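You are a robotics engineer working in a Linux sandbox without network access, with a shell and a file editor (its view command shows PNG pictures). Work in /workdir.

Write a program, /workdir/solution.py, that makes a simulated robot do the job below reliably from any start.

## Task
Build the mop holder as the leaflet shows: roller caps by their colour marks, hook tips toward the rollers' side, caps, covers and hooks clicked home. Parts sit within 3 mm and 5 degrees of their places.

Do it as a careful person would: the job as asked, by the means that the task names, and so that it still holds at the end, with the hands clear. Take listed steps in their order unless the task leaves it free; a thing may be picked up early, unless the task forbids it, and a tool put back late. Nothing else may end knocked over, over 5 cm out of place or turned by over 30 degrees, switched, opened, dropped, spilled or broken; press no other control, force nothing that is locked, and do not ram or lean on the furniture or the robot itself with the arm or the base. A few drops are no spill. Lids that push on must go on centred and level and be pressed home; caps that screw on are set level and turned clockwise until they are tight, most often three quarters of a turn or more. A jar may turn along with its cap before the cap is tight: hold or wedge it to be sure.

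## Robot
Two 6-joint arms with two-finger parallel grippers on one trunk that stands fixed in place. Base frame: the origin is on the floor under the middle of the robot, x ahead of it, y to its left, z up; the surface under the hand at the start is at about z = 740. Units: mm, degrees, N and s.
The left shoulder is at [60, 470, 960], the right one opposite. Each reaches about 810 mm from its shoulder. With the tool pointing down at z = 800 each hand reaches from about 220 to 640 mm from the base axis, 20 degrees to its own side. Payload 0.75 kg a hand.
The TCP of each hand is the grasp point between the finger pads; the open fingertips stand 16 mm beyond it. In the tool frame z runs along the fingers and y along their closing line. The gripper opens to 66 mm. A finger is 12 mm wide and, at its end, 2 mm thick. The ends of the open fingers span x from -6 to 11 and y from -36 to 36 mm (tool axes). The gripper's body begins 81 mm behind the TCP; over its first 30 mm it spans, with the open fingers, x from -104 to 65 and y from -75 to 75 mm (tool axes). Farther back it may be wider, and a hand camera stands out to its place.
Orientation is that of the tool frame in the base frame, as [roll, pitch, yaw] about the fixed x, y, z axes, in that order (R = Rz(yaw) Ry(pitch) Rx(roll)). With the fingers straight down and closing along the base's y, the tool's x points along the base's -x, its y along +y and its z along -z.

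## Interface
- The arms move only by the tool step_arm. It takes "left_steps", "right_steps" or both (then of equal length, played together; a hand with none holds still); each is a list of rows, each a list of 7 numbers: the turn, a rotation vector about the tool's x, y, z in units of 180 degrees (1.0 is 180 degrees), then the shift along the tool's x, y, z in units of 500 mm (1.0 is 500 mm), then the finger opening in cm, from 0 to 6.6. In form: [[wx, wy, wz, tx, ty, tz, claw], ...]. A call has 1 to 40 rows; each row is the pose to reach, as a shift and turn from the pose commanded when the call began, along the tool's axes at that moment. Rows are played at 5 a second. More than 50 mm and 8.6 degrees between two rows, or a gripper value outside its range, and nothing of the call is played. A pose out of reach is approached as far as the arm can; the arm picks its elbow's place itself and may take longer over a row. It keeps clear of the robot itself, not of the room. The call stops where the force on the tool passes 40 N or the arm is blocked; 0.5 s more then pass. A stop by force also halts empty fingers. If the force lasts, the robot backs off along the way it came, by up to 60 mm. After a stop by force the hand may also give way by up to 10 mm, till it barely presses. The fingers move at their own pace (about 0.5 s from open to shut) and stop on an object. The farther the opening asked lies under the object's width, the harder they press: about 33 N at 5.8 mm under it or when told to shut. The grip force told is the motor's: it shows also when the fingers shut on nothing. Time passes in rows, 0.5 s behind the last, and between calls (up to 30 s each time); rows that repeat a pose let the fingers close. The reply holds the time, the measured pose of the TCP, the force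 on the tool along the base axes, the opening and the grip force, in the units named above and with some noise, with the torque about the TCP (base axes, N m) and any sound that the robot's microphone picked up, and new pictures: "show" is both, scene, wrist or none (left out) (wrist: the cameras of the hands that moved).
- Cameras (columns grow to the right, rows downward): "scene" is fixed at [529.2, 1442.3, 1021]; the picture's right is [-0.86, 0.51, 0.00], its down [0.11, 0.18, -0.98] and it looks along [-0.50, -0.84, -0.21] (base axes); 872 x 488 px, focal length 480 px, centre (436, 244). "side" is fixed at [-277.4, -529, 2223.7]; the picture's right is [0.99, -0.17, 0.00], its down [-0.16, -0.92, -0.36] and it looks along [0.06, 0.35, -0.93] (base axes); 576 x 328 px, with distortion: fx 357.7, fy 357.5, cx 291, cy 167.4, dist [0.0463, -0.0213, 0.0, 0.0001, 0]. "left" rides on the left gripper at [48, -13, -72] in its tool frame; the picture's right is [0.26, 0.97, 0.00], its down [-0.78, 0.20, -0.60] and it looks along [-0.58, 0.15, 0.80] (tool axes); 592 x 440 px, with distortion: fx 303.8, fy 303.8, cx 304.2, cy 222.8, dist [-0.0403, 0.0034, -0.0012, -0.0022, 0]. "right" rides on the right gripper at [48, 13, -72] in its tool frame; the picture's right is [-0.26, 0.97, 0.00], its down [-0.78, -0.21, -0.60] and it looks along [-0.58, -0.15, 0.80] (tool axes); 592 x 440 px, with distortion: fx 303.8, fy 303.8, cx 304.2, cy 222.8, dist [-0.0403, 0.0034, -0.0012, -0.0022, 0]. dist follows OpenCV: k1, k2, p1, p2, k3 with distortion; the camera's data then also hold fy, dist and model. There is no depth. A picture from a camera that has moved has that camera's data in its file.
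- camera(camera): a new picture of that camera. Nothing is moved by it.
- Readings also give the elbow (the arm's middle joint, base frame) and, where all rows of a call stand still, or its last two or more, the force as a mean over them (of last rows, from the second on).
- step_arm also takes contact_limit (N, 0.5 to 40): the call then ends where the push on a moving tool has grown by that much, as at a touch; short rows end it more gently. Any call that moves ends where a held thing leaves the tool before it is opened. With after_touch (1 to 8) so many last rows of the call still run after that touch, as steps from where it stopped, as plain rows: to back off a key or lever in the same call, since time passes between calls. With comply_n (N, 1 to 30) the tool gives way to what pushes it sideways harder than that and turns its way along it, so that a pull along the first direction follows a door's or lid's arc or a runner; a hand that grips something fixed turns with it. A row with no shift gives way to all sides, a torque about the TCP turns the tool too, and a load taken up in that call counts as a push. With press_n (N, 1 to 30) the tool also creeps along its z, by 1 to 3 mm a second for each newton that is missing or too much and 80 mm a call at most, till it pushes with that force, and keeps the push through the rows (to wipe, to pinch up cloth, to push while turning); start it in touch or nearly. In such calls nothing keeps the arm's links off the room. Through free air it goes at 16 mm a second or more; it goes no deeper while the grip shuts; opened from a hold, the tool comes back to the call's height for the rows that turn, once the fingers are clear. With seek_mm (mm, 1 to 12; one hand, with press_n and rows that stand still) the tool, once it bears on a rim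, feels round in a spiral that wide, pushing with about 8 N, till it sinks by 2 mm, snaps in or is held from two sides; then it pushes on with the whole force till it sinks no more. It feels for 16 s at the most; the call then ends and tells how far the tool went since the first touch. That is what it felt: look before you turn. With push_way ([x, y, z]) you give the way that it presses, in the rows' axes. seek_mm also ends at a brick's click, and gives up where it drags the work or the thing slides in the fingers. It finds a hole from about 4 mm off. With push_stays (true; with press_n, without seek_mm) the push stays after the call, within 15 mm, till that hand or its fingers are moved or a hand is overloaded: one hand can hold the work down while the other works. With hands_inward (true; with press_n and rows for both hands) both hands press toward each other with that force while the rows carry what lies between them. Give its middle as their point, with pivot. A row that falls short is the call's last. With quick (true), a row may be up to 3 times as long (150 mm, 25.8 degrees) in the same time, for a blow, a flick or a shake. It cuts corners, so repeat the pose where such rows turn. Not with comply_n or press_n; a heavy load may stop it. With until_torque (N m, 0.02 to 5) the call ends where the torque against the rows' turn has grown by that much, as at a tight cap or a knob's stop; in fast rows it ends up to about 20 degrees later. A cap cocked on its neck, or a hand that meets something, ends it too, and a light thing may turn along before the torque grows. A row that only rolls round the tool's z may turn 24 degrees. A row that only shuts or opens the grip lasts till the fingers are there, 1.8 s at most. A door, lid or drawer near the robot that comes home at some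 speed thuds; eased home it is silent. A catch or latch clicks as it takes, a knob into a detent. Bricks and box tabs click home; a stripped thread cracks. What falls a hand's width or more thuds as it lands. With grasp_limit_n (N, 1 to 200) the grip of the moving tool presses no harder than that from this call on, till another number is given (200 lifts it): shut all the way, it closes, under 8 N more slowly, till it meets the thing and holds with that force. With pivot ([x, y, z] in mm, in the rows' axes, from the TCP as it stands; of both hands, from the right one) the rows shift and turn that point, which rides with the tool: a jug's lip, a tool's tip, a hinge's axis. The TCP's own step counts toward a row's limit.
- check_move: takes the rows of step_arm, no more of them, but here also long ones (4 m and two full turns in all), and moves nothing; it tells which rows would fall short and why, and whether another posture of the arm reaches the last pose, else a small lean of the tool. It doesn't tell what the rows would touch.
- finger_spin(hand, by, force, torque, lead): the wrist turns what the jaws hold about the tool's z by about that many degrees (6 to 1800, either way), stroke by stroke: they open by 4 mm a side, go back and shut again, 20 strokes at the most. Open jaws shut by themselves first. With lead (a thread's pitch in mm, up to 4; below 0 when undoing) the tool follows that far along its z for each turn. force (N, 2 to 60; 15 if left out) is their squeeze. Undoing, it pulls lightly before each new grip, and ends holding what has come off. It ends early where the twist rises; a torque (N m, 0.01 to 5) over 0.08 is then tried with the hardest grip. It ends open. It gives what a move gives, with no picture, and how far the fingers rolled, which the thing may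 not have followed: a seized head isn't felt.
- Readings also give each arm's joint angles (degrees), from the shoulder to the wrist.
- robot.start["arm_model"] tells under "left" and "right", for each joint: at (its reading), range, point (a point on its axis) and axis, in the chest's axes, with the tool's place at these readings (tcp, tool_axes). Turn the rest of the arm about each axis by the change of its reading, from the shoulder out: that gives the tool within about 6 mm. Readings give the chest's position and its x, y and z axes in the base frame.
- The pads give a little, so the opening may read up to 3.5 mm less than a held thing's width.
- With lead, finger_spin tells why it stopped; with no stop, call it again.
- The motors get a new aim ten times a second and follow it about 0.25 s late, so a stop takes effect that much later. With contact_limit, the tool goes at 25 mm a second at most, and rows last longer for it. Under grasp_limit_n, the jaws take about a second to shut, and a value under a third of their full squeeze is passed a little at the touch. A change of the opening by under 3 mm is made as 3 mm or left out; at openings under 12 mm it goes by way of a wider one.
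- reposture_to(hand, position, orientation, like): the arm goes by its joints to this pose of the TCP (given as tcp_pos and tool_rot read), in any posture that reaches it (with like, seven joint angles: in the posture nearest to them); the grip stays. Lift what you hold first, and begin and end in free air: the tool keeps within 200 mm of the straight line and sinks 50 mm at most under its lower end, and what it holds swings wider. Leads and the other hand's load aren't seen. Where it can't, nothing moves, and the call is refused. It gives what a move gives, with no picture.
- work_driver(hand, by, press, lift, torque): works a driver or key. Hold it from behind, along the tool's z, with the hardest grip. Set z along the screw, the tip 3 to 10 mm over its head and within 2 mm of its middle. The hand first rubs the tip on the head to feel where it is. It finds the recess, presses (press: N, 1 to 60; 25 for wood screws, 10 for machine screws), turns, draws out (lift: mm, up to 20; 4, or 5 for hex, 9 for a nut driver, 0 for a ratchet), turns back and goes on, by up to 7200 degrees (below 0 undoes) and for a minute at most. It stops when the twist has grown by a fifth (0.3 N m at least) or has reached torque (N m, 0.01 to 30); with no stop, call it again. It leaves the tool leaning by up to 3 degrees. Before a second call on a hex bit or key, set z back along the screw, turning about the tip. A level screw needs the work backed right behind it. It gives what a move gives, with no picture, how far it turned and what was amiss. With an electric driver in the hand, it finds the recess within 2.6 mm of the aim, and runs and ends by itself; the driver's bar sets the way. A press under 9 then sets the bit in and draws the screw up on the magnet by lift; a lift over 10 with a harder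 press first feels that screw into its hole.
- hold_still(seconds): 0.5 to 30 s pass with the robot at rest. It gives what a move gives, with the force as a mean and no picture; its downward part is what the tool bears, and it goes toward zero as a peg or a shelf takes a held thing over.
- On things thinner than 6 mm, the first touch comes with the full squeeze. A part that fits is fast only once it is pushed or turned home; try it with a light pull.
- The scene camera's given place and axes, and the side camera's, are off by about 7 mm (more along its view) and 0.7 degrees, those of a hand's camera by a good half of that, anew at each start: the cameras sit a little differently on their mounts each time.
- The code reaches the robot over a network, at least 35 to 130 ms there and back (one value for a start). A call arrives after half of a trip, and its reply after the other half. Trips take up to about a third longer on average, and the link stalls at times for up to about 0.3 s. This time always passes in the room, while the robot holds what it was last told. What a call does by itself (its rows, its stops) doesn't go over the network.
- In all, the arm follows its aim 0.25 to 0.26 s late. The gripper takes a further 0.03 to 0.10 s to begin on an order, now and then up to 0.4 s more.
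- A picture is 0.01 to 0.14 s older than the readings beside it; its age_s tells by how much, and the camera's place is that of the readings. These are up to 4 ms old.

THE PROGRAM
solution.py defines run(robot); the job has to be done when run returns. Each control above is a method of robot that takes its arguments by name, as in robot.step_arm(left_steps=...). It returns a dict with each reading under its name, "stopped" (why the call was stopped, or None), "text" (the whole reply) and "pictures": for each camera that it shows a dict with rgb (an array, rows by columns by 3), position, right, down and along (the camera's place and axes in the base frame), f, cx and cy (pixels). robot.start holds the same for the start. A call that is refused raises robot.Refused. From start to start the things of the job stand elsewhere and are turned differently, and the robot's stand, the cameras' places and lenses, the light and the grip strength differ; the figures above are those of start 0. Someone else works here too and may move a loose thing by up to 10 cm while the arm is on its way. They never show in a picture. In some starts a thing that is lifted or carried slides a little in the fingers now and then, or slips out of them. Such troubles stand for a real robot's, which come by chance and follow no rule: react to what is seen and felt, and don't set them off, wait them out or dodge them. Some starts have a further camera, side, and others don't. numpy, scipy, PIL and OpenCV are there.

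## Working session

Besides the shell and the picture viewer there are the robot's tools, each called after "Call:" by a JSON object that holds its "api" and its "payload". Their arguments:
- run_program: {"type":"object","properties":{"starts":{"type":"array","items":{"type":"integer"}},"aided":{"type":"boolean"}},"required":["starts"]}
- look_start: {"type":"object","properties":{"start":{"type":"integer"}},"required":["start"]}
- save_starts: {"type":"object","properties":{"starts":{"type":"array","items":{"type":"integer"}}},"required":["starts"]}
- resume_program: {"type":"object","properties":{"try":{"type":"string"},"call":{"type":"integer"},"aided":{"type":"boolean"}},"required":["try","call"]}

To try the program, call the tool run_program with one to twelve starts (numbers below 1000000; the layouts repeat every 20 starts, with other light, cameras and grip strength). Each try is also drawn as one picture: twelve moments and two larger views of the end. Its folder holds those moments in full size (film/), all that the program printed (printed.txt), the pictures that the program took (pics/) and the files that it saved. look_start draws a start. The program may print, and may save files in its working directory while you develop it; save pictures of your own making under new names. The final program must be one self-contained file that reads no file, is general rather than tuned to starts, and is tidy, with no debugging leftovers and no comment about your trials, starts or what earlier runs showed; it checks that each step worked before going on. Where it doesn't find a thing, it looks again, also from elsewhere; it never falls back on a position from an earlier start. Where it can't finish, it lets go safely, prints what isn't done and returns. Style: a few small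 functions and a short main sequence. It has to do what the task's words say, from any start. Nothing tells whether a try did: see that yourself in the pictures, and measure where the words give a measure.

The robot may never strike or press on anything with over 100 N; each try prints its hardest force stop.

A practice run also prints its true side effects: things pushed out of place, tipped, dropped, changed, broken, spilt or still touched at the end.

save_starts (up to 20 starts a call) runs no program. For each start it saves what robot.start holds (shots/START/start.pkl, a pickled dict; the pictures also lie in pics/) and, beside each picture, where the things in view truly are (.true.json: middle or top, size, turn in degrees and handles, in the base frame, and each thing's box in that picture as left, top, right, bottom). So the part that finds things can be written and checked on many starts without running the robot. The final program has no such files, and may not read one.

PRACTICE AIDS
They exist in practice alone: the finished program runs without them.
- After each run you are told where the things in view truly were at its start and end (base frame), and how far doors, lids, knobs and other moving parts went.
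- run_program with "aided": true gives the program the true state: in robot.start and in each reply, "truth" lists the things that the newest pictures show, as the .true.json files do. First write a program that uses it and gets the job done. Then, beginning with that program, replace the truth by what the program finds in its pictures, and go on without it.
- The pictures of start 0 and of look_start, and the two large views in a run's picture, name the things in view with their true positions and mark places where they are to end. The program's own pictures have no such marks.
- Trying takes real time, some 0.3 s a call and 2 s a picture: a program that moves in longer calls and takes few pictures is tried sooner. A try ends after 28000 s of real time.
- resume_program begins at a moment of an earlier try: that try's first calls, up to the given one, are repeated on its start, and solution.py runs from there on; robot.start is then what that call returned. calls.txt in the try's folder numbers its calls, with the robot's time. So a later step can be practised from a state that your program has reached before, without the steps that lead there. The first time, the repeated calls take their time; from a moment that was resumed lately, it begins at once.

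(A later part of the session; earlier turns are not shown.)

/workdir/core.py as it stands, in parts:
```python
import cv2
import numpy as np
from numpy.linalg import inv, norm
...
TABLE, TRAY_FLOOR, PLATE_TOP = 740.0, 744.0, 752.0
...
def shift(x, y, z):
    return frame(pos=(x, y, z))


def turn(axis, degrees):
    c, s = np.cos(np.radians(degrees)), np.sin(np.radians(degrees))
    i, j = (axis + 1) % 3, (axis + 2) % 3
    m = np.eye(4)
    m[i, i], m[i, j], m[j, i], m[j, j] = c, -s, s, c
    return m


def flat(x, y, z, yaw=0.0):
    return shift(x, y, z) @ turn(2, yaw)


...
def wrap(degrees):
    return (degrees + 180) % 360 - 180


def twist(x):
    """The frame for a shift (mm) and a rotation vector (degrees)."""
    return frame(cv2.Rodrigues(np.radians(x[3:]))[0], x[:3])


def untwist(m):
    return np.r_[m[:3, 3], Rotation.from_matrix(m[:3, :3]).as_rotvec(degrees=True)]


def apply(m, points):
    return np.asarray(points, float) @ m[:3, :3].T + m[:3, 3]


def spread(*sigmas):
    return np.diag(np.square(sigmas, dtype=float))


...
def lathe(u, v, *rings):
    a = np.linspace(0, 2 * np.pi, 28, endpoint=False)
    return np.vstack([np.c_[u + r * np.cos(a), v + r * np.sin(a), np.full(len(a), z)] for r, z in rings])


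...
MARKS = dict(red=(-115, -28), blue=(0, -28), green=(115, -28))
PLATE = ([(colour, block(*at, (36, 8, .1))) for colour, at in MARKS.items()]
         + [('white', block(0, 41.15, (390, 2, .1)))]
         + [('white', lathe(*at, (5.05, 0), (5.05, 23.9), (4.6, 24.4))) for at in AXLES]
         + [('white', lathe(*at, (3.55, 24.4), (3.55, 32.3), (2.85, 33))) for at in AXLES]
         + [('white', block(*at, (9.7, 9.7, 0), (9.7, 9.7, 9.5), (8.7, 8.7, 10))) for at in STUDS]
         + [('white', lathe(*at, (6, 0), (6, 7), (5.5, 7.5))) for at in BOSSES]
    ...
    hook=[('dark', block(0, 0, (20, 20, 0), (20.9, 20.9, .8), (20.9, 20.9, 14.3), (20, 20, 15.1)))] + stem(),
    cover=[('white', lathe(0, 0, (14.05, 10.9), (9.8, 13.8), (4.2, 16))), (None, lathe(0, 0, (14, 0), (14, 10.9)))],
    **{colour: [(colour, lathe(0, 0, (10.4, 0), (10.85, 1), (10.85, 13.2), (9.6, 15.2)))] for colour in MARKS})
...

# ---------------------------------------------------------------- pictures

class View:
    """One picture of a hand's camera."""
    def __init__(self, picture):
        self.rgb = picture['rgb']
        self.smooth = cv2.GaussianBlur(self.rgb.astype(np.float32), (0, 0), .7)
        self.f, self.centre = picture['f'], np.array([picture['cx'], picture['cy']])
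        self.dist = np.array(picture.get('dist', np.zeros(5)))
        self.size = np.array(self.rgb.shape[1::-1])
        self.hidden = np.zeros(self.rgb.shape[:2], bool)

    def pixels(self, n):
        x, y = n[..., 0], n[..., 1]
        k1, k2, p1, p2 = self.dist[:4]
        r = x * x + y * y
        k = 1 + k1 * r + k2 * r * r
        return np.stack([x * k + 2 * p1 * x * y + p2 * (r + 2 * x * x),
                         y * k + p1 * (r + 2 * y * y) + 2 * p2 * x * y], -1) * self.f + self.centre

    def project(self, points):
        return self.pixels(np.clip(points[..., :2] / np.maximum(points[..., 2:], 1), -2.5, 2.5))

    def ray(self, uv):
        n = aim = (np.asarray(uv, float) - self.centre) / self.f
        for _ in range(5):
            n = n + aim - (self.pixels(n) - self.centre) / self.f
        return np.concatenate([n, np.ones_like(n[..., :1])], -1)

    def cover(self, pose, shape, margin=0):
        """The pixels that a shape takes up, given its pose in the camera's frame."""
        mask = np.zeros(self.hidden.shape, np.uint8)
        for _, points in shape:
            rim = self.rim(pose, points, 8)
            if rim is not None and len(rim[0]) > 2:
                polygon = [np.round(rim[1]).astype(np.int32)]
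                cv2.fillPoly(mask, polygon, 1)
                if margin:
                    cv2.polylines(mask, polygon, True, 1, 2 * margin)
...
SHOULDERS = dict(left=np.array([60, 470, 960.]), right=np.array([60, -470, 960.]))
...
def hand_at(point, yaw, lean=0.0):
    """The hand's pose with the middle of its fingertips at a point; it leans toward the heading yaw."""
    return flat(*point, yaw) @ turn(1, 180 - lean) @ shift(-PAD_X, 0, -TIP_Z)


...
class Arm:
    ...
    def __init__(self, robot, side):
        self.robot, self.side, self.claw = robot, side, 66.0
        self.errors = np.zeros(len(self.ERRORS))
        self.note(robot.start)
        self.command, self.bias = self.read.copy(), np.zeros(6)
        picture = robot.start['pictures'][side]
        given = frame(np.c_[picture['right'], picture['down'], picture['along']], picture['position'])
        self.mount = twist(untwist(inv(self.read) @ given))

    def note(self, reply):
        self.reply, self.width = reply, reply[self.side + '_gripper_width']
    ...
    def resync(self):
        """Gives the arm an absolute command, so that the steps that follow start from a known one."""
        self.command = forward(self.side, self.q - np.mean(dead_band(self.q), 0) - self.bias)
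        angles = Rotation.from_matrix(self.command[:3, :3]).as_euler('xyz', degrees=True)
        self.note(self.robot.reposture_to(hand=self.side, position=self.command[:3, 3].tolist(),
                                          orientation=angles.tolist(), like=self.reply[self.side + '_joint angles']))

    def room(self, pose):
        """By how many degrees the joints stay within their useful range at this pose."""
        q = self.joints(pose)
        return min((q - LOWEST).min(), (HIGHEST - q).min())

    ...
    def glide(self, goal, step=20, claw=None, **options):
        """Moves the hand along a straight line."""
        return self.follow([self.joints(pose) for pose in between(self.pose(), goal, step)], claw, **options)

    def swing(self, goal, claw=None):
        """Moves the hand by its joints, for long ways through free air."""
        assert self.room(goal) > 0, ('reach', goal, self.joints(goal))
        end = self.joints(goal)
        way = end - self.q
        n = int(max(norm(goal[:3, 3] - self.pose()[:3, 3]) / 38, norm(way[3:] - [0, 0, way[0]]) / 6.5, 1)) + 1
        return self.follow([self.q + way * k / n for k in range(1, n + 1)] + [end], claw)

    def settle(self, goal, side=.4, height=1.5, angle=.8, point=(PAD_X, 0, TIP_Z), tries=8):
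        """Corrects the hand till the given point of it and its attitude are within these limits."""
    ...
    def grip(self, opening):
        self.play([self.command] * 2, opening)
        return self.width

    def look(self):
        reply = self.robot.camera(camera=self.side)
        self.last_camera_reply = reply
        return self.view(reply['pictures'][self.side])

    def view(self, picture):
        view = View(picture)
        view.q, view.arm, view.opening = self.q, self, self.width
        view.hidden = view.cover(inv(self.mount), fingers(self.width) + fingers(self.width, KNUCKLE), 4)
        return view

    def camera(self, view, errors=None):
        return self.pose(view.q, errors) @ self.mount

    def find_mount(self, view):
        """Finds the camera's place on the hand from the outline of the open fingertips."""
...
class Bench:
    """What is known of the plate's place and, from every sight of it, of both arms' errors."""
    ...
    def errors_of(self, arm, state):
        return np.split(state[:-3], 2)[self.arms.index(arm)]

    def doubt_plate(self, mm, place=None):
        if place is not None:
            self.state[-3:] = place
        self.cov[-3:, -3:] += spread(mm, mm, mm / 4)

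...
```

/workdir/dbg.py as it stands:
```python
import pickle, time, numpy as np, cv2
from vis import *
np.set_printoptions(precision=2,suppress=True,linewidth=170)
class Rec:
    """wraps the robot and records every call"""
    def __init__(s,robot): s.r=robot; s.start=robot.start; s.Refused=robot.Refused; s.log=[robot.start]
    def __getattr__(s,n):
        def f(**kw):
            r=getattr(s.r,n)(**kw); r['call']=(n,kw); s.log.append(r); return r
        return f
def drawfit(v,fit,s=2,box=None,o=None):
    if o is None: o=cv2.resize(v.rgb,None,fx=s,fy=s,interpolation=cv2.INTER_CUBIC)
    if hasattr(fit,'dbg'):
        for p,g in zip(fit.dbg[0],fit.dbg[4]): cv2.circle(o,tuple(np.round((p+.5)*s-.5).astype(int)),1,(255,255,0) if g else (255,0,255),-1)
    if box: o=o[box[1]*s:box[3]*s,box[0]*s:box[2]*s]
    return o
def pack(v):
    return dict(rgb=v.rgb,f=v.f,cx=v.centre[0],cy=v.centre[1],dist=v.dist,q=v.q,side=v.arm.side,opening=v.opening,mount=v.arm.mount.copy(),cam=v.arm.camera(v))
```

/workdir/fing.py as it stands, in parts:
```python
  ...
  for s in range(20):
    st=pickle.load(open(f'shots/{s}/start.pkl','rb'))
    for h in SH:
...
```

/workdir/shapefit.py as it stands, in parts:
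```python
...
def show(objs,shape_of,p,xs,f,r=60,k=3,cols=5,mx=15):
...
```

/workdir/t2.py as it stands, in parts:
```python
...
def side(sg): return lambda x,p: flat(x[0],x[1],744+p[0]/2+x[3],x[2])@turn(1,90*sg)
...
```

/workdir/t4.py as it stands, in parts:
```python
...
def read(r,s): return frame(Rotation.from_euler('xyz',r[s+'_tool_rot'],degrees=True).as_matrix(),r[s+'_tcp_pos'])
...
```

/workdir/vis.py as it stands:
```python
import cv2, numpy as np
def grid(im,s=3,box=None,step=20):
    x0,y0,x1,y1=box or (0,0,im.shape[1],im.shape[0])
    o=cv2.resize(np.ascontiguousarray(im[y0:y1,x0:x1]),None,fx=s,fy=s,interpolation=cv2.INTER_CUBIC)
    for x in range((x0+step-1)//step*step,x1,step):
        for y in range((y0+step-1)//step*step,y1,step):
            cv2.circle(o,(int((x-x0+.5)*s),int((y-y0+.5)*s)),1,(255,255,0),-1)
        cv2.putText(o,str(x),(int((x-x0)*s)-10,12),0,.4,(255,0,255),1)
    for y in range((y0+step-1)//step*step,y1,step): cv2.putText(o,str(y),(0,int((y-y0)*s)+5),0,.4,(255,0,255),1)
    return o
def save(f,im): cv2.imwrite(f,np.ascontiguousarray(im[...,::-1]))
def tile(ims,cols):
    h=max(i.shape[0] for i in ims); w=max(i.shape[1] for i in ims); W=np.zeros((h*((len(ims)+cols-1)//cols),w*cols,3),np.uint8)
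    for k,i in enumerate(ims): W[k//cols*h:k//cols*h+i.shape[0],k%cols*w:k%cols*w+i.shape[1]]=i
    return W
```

View /workdir/v/a.png

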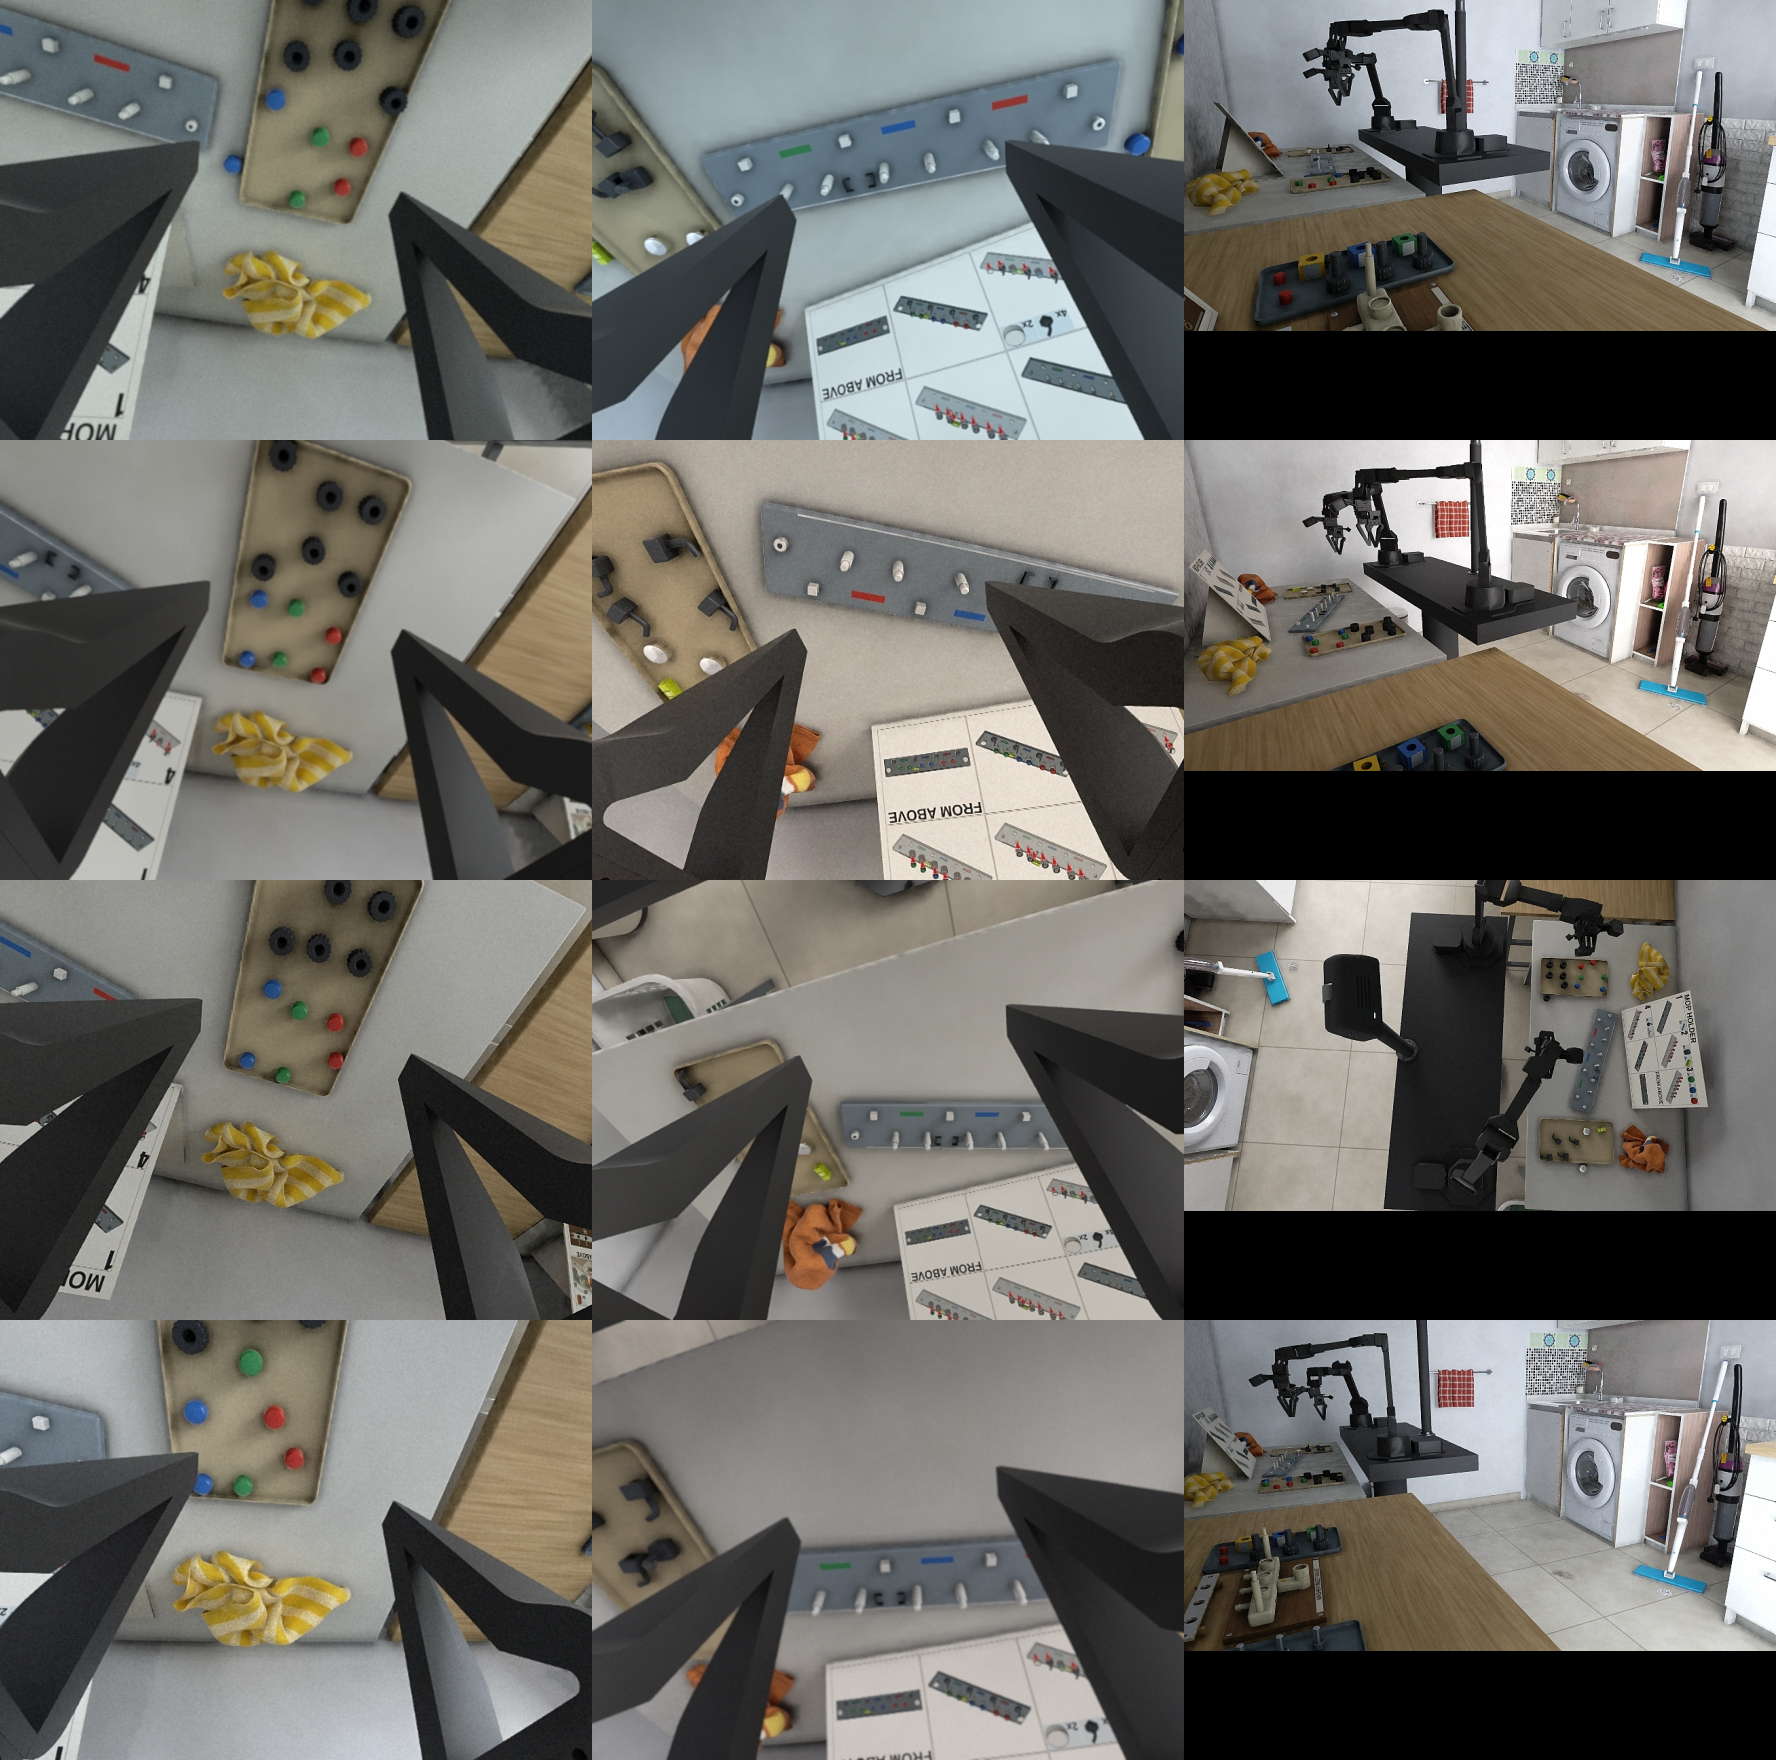

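```bash
cd /workdir && cat > /tmp/c.py <<'E'
import sys; sys.path.insert(0,'/workdir')
import pickle,json
from core import *
from vis import *
np.set_printoptions(precision=2,suppress=True,linewidth=170)
rows={}
allp=[]
for s in range(20):
    st=pickle.load(open(f'shots/{s}/start.pkl','rb'))
    for c in ('left','right'):
        im=st['pictures'][c]['rgb']; L=np.log(cv2.GaussianBlur(im.astype(np.float32),(0,0),1)+8)
        ch=L-L.mean(2,keepdims=True); cast=np.median(ch.reshape(-1,3),0); ch=ch-cast
        a=ch[...,0]-ch[...,1]; b=ch[...,2]-ch[...,1]
        allp.append(np.c_[a.ravel(),b.ravel()])
        rows.setdefault('cast',[]).append([cast[0]-cast[1],cast[2]-cast[1],0])
        T=json.load(open(f'shots/{s}/pics/000_{c}.true.json'))
        T=T if isinstance(T,list) else T['things']
        if s==0 and c=='left': print(T[:2])
P=np.vstack(allp)
H,_,_=np.histogram2d(P[:,1],P[:,0],bins=300,range=[[-2,1.5],[-1.5,2]])
o=cv2.applyColorMap((np.log1p(H)/np.log1p(H.max())*255).astype(np.uint8),cv2.COLORMAP_JET)[...,::-1]
o=cv2.resize(o,None,fx=3,fy=3,interpolation=cv2.INTER_NEAREST).copy()
for t in np.arange(-2,2.1,.5):
    x=int((t+1.5)/3.5*900); y=int((t+2)/3.5*900)
    cv2.line(o,(x,0),(x,900),(255,255,255),1); cv2.line(o,(0,y),(900,y),(255,255,255),1)
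    cv2.putText(o,'%.1f'%t,(x+2,12),0,.45,(255,255,255)); cv2.putText(o,'%.1f'%t,(2,y-2),0,.45,(255,255,255))
save('v/a.png',o)
print(np.array(rows['cast'])[:,:2].T)
E
python3 /tmp/c.py
```

```text
[{'name': 'mop holder plate', 'centre': [427.0, -80.0, 763.0], 'size': [450.0, 90.0, 46.0], 'yaw': -94.0, 'tilt': 0, 'foot_top_z': [740.0, 785.0], 'box': [-6, 1, 219, 154]}, {'name': 'rubber roller', 'centre': [290.0, 325.0, 756.0], 'size': [28.0, 28.0, 24.0], 'yaw': 90.0, 'tilt': 0, 'foot_top_z': [744.0, 768.0], 'box': [391, 5, 427, 39]}]
[[-0.05 -0.09 -0.    0.01 -0.02 -0.01  0.    0.04 -0.06 -0.02 -0.02  0.04  0.05  0.01  0.    0.02  0.02 -0.02 -0.01  0.02  0.01  0.02 -0.    0.02 -0.02  0.02  0.06
   0.01  0.02  0.02 -0.01 -0.01 -0.04 -0.05  0.01  0.   -0.04 -0.01  0.01  0.01]
 [-0.02  0.03 -0.02 -0.02 -0.03 -0.01 -0.03 -0.06  0.02 -0.02 -0.01 -0.03 -0.07 -0.07 -0.03 -0.04 -0.02 -0.02 -0.04 -0.04 -0.04 -0.05 -0.05 -0.04  0.   -0.02 -0.06
  -0.02 -0.03 -0.03 -0.01 -0.02  0.   -0.01 -0.04 -0.05 -0.   -0.01 -0.04 -0.05]]
```

View /workdir/v/a.png

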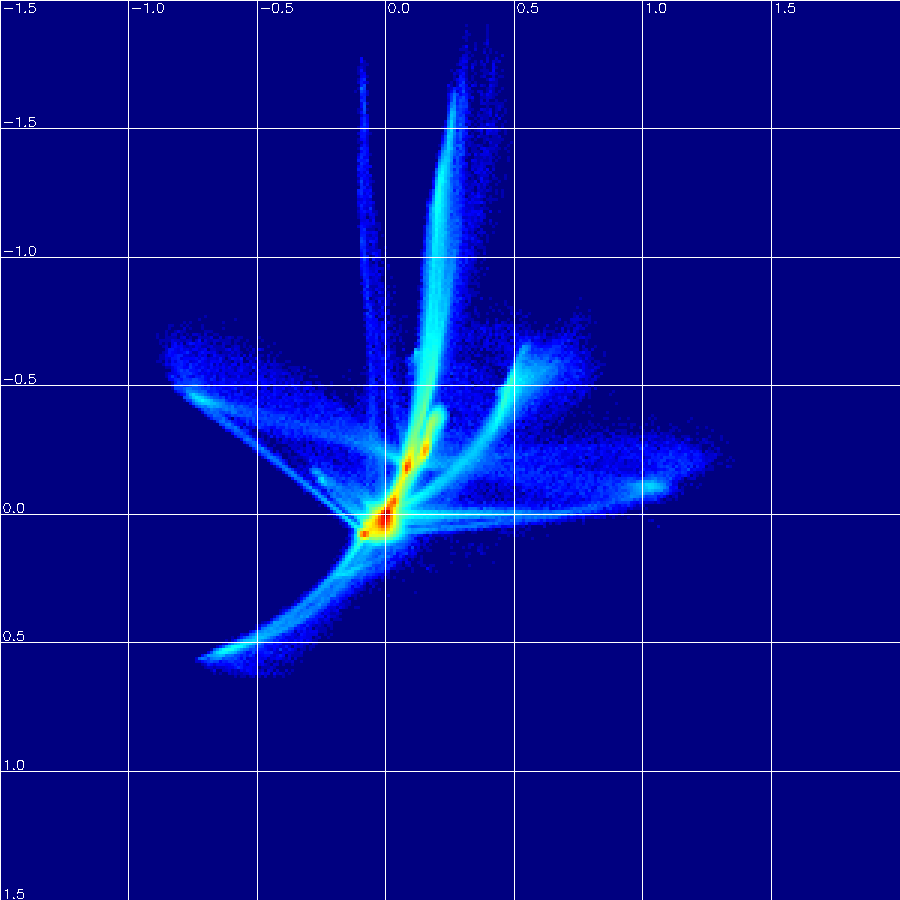

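```bash
cd /workdir && python3 - <<'E'
s=open('core.py').read()
s=s.replace('''        self.hidden = np.zeros(self.rgb.shape[:2], bool)

''','''        self.hidden = np.zeros(self.rgb.shape[:2], bool)
        logs = np.log(self.smooth + 8)
        self.tint = logs[..., ::2] - logs[..., 1:2]

    def mask(self, look):
        """The pixels that have a look's colour."""
        red, blue = np.moveaxis(self.tint - self.arm.cast, 2, 0)
        return ~self.hidden & dict(red=(red > .45) & (blue > -red / 2), green=(red < -.33) & (blue < -.1),
                                   blue=blue - red > .6, lime=(blue < -.55) & (red < .04),
                                   khaki=(abs(blue + .26) < .15) & (abs(red - .09) < .1))[look]

    def camera(self):
        return self.arm.pose(self.q) @ self.arm.mount

    def ground(self, uv, z):
        """The points at height z that these pixels show."""
        camera = self.camera()
        rays = self.ray(uv) @ camera[:3, :3].T
        return camera[:3, 3] + rays * (z - camera[2, 3]) / np.minimum(rays[..., 2:], -.05)

    def patches(self, mask, z):
        """The patches of a mask as rectangles on a level plane: middle, length, width and heading."""
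        for contour in cv2.findContours(mask.astype(np.uint8), cv2.RETR_EXTERNAL, cv2.CHAIN_APPROX_SIMPLE)[0]:
            if cv2.contourArea(contour) > 20:
                middle, (a, b), angle = cv2.minAreaRect(self.ground(contour[:, 0], z)[:, :2].astype(np.float32))
                yield np.array(middle), max(a, b), min(a, b), angle + 90 * (a < b)

''')
s=s.replace('''        self.mount = twist(untwist(inv(self.read) @ given))
''','''        self.mount = twist(untwist(inv(self.read) @ given))
        self.cast = np.median(View(picture).tint, (0, 1))
''')
s=s.replace('''    def camera(self, view, errors=None):
        return self.pose(view.q, errors) @ self.mount

''','''    def look_at(self, point, distance, turned=0, lean=-10, row=-.3):
        """Takes a picture of a point, leaning the hand as little beyond lean as the reach allows."""
        for lean in range(lean, 60, 5):
            hand = hand_at((0, 0, 0), self.heading(point) + turned, lean)
            hand = shift(*(point - apply(hand @ self.mount, (0, row * distance, distance)))) @ hand
            if self.room(hand) > 4:
                self.swing(hand, 66)
                break
        return self.look()

    def heading(self, point):
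        x, y = point[:2] - SHOULDERS[self.side][:2]
        return np.degrees(np.arctan2(y, x))

    def park(self):
        self.swing(hand_at((320, 400 * self.sign, 930), 0))

''')
s=s.replace('''        self.robot, self.side, self.claw = robot, side, 66.0
''','''        self.robot, self.side, self.claw = robot, side, 66.0
        self.sign = np.sign(SHOULDERS[side][1])
''')
i=s.index('    def doubt_plate')
s=s[:i]+'''    def doubt_plate(self, mm):
        self.cov[-3:, -3:] += spread(mm, mm, mm / 4)

    def fit_plate(self, view, state, cov, reaches):
        def expected(s):
            return inv(view.arm.pose(view.q, self.errors_of(view.arm, s)) @ view.arm.mount) @ self.plate(s)
        pose = expected(state)
        jac = np.array([untwist(inv(pose) @ expected(state + .01 * unit)) / .01 for unit in np.eye(len(state))]).T
        doubt = jac @ cov @ jac.T + spread(.3, .3, .3, .08, .08, .08)
        fit = view.fit(pose, PLATE + self.placed, doubt, reaches)
        gain = cov @ jac.T @ inv(doubt)
        fit.innov = untwist(inv(pose) @ fit.pose)
        fit.state = state + gain @ fit.innov
        fit.cov = cov - gain @ (doubt - inv(inv(doubt) + fit.info / 2)) @ gain.T
        return fit

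    def see_plate(self, view, reaches=(24, 16, 10, 6, 4, 3, 2)):
        """Fits the plate where it is thought to be, or else where its colour marks suggest."""
        fit = self.fit_plate(view, self.state, self.cov, reaches)
        if fit.share < .7:
            cov = self.cov + spread(*np.zeros(len(self.state) - 3), 20, 20, 5)
            fit = max([fit] + [self.fit_plate(view, np.r_[self.state[:-3], place], cov, (14, 10, 6, 4, 3, 2))
                               for place in plate_guesses(view)], key=lambda fit: fit.hits * fit.share)
        self.last = fit
        if fit.share < .6 or fit.hits < 60:
            return None
        self.state, self.cov = fit.state, (fit.cov + fit.cov.T) / 2
        for arm in self.arms:
            arm.errors = self.errors_of(arm, self.state)
        return view.camera() @ fit.pose


def plate_guesses(view):
    """Places of the plate (x, y, yaw) that agree with two of its colour marks."""
    marks = [(np.array(MARKS[colour]), middle) for colour in MARKS
             for middle, length, width, _ in view.patches(view.mask(colour), PLATE_TOP)
             if 24 < length < 48 and 3 < width < 14]
    for (a, p), (b, q) in combinations(marks, 2):
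        if .8 * norm(b - a) < norm(q - p) < 1.2 * norm(b - a):
            yaw = np.degrees(np.arctan2(*(q - p)[::-1]))
            yield [*((p + q) / 2 - turn(2, yaw)[:2, :2] @ (a + b) / 2), yaw]
'''
s=s.replace('import cv2\n','from itertools import combinations, product\n\nimport cv2\n',1)
s=s.replace('''    cover=[('white', lathe(0, 0, (14.05, 10.9), (9.8, 13.8), (4.2, 16))), (None, lathe(0, 0, (14, 0), (14, 10.9)))],''','''    cover=[('white', lathe(0, 0, (14.05, 10.9), (9.8, 13.8), (4.2, 16)))],''')
open('core.py','w').write(s)
s=open('dbg.py').read()
s=s.replace("cam=v.arm.camera(v))","cam=v.camera(),cast=v.arm.cast,errors=v.arm.errors.copy())")
open('dbg.py','w').write(s)
E
cat > solution.py <<'E'
import sys; sys.path.insert(0,'/workdir')
from core import *
from dbg import *
def run(robot):
    robot=Rec(robot); B=Bench(robot); L,R=B.arms; shots=[]; ims=[]
    def plate(v,tag='plate'):
        p=B.see_plate(v); f=B.last; shots.append((tag,pack(v))); ims.append(drawfit(v,f,1))
        print(v.arm.side,tag,p is not None,f.hits,'%.2f'%f.share,B.state[-3:]); return p
    B.state[-3:]=480,0,-90
    for a in (L,R):
        print(a.find_mount(a.view(robot.start['pictures'][a.side])),'%.2f'%a.mount_fit.share,end=' '); a.resync()
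    L.park()
    for a in (R,L):
        plate(a.look_at(np.r_[B.state[-3:-1],752],330),'first')
        for off,d,t,l in ((60,230,35,0),(130,170,-30,-10),(130,150,20,10)):
            P=B.plate(); s=a.sign*np.sign(P[1,0])
            plate(a.look_at(apply(P,(s*off,0,0)),d,t*a.sign,l))
        for x,d in ((450,400),(380,260),(530,260)):
            p=np.array([x,B.state[-2]+a.sign*350,744])
            v=a.look_at(p,d,-a.heading(p)+15*a.sign,-25,-.15); shots.append(('tray',pack(v))); ims.append(v.rgb)
        a.park()
    for a in (R,L):
        for k in range(len(shots)):
            if shots[k][1]['side']==a.side: shots[k][1]['cam']=a.pose(shots[k][1]['q'])@a.mount; shots[k][1]['errors']=a.errors
    P=B.plate()
    if P[0,3]>500:
        holds=[]
        for a in (R,L):
            p=apply(P,(140*a.sign*np.sign(P[1,0]),12,9))
            for lean in range(10,45,5):
                g=hand_at(p,a.heading(p),lean)
                if a.room(g)>8: break
            print(a.side,'lean',lean)
            a.swing(shift(0,0,60)@g,40); G=inv(P)@g; P=plate(a.look(),'hover'); a.glide(P@G,8); a.settle(P@G,1,2,2); print(a.grip(0)); holds.append((a,inv(P)@a.pose()))
        x,y,yaw=B.state[-3:]; goal=np.array([440,y,90*np.sign(wrap(yaw))]); 
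        for k in range(1,9):
            t=k/8
            for a,G in holds:
                a.glide(flat(x+(goal[0]-x)*t,y,752,yaw+wrap(goal[2]-yaw)*t)@G); print(a.side[0],a.reply[a.side+'_force'],a.width,end=' ')
            print()
        for a,G in holds: a.grip(34)
        for a,G in holds: a.glide(shift(0,0,60)@a.pose(),10)
        B.state[-3:]=goal; B.doubt_plate(8)
        for a,G in holds: plate(a.look(),'after')
        for a,G in holds: a.park()
    save('sheet.png',tile(ims,6))
    pickle.dump((None,shots,B.state),open('log.pkl','wb'))
E
```

```text
(no output)
```

Call:
{"api": "run_program", "payload": {"starts": [7,3], "aided": true}}

```text
start 7: the program ran to its end; ended at 84 s after 70 calls; force stops 0; side effects: none; picture: runs/015_start7/film.png
truly, at the start (base frame, mm): mop holder plate middle [573.0, 14.0, 763.0], turned -105.0 degrees; rubber roller middle [375.0, 429.0, 756.0], turned 90.0 degrees; rubber roller middle [375.0, 379.0, 756.0], turned 90.0 degrees; rubber roller middle [366.0, 276.0, 752.0], turned 57.0 degrees; rubber roller middle [435.0, 429.0, 756.0], turned 90.0 degrees; rubber roller middle [435.0, 379.0, 756.0], turned 90.0 degrees; rubber roller middle [441.0, 337.0, 756.0], turned 176.0 degrees; spirit level middle [600.0, -275.0, 751.0], turned 15.0 degrees; red roller cap middle [568.0, 450.0, 752.0], turned 179.0 degrees; red roller cap middle [515.0, 429.0, 752.0], turned 90.0 degrees; blue roller cap middle [610.0, 329.0, 752.0], turned 118.0 degrees; blue roller cap middle [499.0, 339.0, 752.0], turned -100.0 degrees; green roller cap middle [617.0, 385.0, 752.0], turned 97.0 degrees; green roller cap middle [515.0, 379.0, 752.0], turned 90.0 degrees; cloth hook middle [415.0,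 -321.0, 755.0], turned 141.0 degrees; cloth hook middle [378.0, -392.0, 755.0], turned -174.0 degrees
truly, at the end (base frame, mm): mop holder plate middle [434.0, 12.0, 763.0], turned -90.0 degrees; rubber roller middle [375.0, 429.0, 756.0], turned 90.0 degrees; rubber roller middle [375.0, 379.0, 756.0], turned 90.0 degrees; rubber roller middle [366.0, 276.0, 752.0], turned 57.0 degrees; rubber roller middle [435.0, 429.0, 756.0], turned 90.0 degrees; rubber roller middle [435.0, 379.0, 756.0], turned 90.0 degrees; rubber roller middle [441.0, 337.0, 756.0], turned 176.0 degrees; spirit level middle [600.0, -275.0, 751.0], turned 15.0 degrees; red roller cap middle [568.0, 450.0, 752.0], turned 179.0 degrees; red roller cap middle [515.0, 429.0, 752.0], turned 90.0 degrees; blue roller cap middle [610.0, 329.0, 752.0], turned 118.0 degrees; blue roller cap middle [499.0, 339.0, 752.0], turned -100.0 degrees; green roller cap middle [617.0, 385.0, 752.0], turned 97.0 degrees; green roller cap middle [515.0, 379.0, 752.0], turned 90.0 degrees; cloth hook middle [415.0, -321.0, 755.0], turned 141.0 degrees; cloth hook middle [378.0, -392.0, 755.0], turned -174.0 degrees
True 0.97 True 1.00 right first True 289 0.93 [ 562.35   24.81 -103.62]
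right plate True 383 0.97 [ 562.95   22.61 -104.39]
right plate True 475 0.92 [ 565.85   18.78 -104.92]
right plate True 307 0.95 [ 566.73   17.56 -105.06]
left first True 338 0.97 [ 575.07    9.52 -105.97]
left plate True 418 0.97 [ 576.08    8.46 -106.07]
left plate True 332 0.99 [ 575.98    8.41 -106.02]
left plate True 269 0.99 [ 575.8     8.4  -105.96]
right lean 10
right hover True 224 0.94 [ 575.59    8.46 -106.02]
9.4
left lean 25
left hover True 238 0.98 [ 575.28    8.66 -105.96]
9.4
r [10.3, 6.4, -0.1] 9.4 l [4.9, -1.5, -3.2] 9.4 
r [8.2, 6.1, 0.2] 9.4 l [10.5, -3.7, -4.6] 9.4 
r [8.0, 6.3, 0.5] 9.4 l [9.1, -4.1, -5.2] 9.4 
r [7.1, 3.3, -0.3] 9.4 l [7.0, -3.0, -4.9] 9.4 
r [4.9, 3.0, 0.1] 9.4 l [7.3, -3.3, -5.2] 9.4 
r [7.2, 4.1, 0.2] 9.4 l [6.8, -3.2, -5.8] 9.4 
r [7.0, 3.1, 1.0] 9.4 l [6.5, -2.7, -4.9] 9.4 
r [7.0, 3.6, 0.4] 9.4 l [6.0, -2.9, -5.4] 9.4 
right after True 209 0.95 [435.37   7.13 -90.69]
left after True 328 0.97 [435.73   7.42 -90.69]

start 3: the program ran to its end; ended at 45 s after 33 calls; force stops 0; side effects: none; picture: runs/015_start3/film.png
truly, at the start (base frame, mm): mop holder plate middle [491.0, -85.0, 763.0], turned 65.0 degrees; rubber roller middle [333.0, 314.0, 756.0], turned 91.0 degrees; rubber roller middle [334.0, 264.0, 756.0], turned 91.0 degrees; rubber roller middle [312.0, 207.0, 756.0], turned 156.0 degrees; rubber roller middle [421.0, 320.0, 756.0], turned 64.0 degrees; rubber roller middle [394.0, 264.0, 756.0], turned 91.0 degrees; rubber roller middle [430.0, 213.0, 756.0], turned -13.0 degrees; spirit level middle [539.0, -507.0, 751.0], turned 179.0 degrees; red roller cap middle [575.0, 329.0, 752.0], turned 44.0 degrees; red roller cap middle [501.0, 327.0, 752.0], turned -108.0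 degrees; blue roller cap middle [573.0, 217.0, 752.0], turned 85.0 degrees; blue roller cap middle [474.0, 215.0, 752.0], turned 91.0 degrees; green roller cap middle [562.0, 264.0, 752.0], turned -114.0 degrees; green roller cap middle [474.0, 265.0, 752.0], turned 91.0 degrees; cloth hook middle [372.0, -371.0, 755.0], turned 81.0 degrees; cloth hook middle [380.0, -472.0, 755.0], turned -18.0 degrees
truly, at the end (base frame, mm): mop holder plate middle [491.0, -85.0, 763.0], turned 65.0 degrees; rubber roller middle [333.0, 314.0, 756.0], turned 91.0 degrees; rubber roller middle [334.0, 264.0, 756.0], turned 91.0 degrees; rubber roller middle [312.0, 207.0, 756.0], turned 156.0 degrees; rubber roller middle [421.0, 320.0, 756.0], turned 64.0 degrees; rubber roller middle [394.0, 264.0, 756.0], turned 91.0 degrees; rubber roller middle [430.0, 213.0, 756.0], turned -13.0 degrees; spirit level middle [539.0, -507.0, 751.0], turned 179.0 degrees; red roller cap middle [575.0, 329.0, 752.0], turned 44.0 degrees; red roller cap middle [501.0, 327.0, 752.0], turned -108.0 degrees; blue roller cap middle [573.0, 217.0, 752.0], turned 85.0 degrees; blue roller cap middle [474.0, 215.0, 752.0], turned 91.0 degrees; green roller cap middle [562.0, 264.0, 752.0], turned -114.0 degrees; green roller cap middle [474.0, 265.0, 752.0], turned 91.0 degrees; cloth hook middle [372.0, -371.0, 755.0], turned 81.0 degrees; cloth hook middle [380.0, -472.0, 755.0], turned -18.0 degrees
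True 0.97 True 0.97 right first True 267 0.91 [490.56 -89.91  64.08]
right plate True 376 0.98 [493.47 -88.39  64.61]
right plate True 443 0.86 [494.5  -88.02  64.97]
right plate True 275 0.90 [494.52 -88.07  64.93]
left first True 375 0.95 [491.56 -84.62  65.35]
left plate True 467 0.95 [490.86 -83.78  65.45]
left plate True 286 0.94 [490.48 -83.34  65.54]
left plate True 434 0.88 [490.75 -83.64  65.48]
```

```bash
cd /workdir
python3 -c "
import cv2
im=cv2.imread('runs/015_start7/sheet.png'); cv2.imwrite('v/a.png',cv2.resize(im,None,fx=.55,fy=.55,interpolation=cv2.INTER_AREA))"
```

```text
(no output)
```

View /workdir/v/a.png

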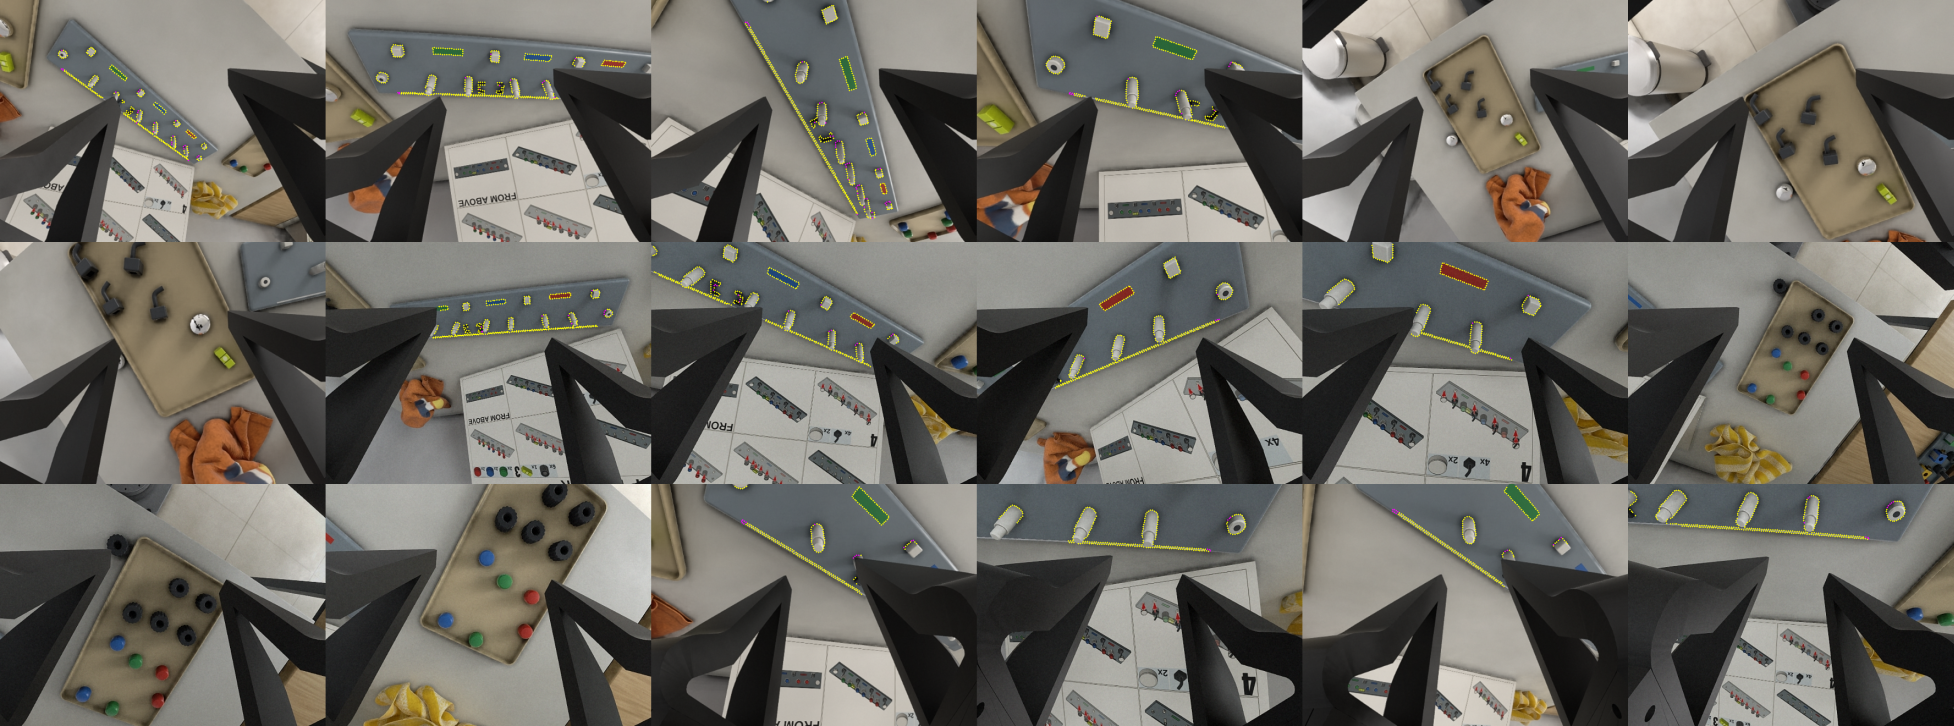

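```bash
cd /workdir && sed -i 's/-a.heading(p)+15\*a.sign/-a.heading(p)-15*a.sign/; s/if P\[0,3\]>500:/if 0:/' solution.py && sed -i "s/        print(v.arm.side,tag,p is not None,f.hits,'%.2f'%f.share,B.state\[-3:\]); return p/        print(f.hits,'%.2f'%f.share,end=' '); return p/" solution.py && sed -i "s/^    P=B.plate()$/    P=B.plate(); print(B.state[-3:])/" solution.py
```

```text
(no output)
```

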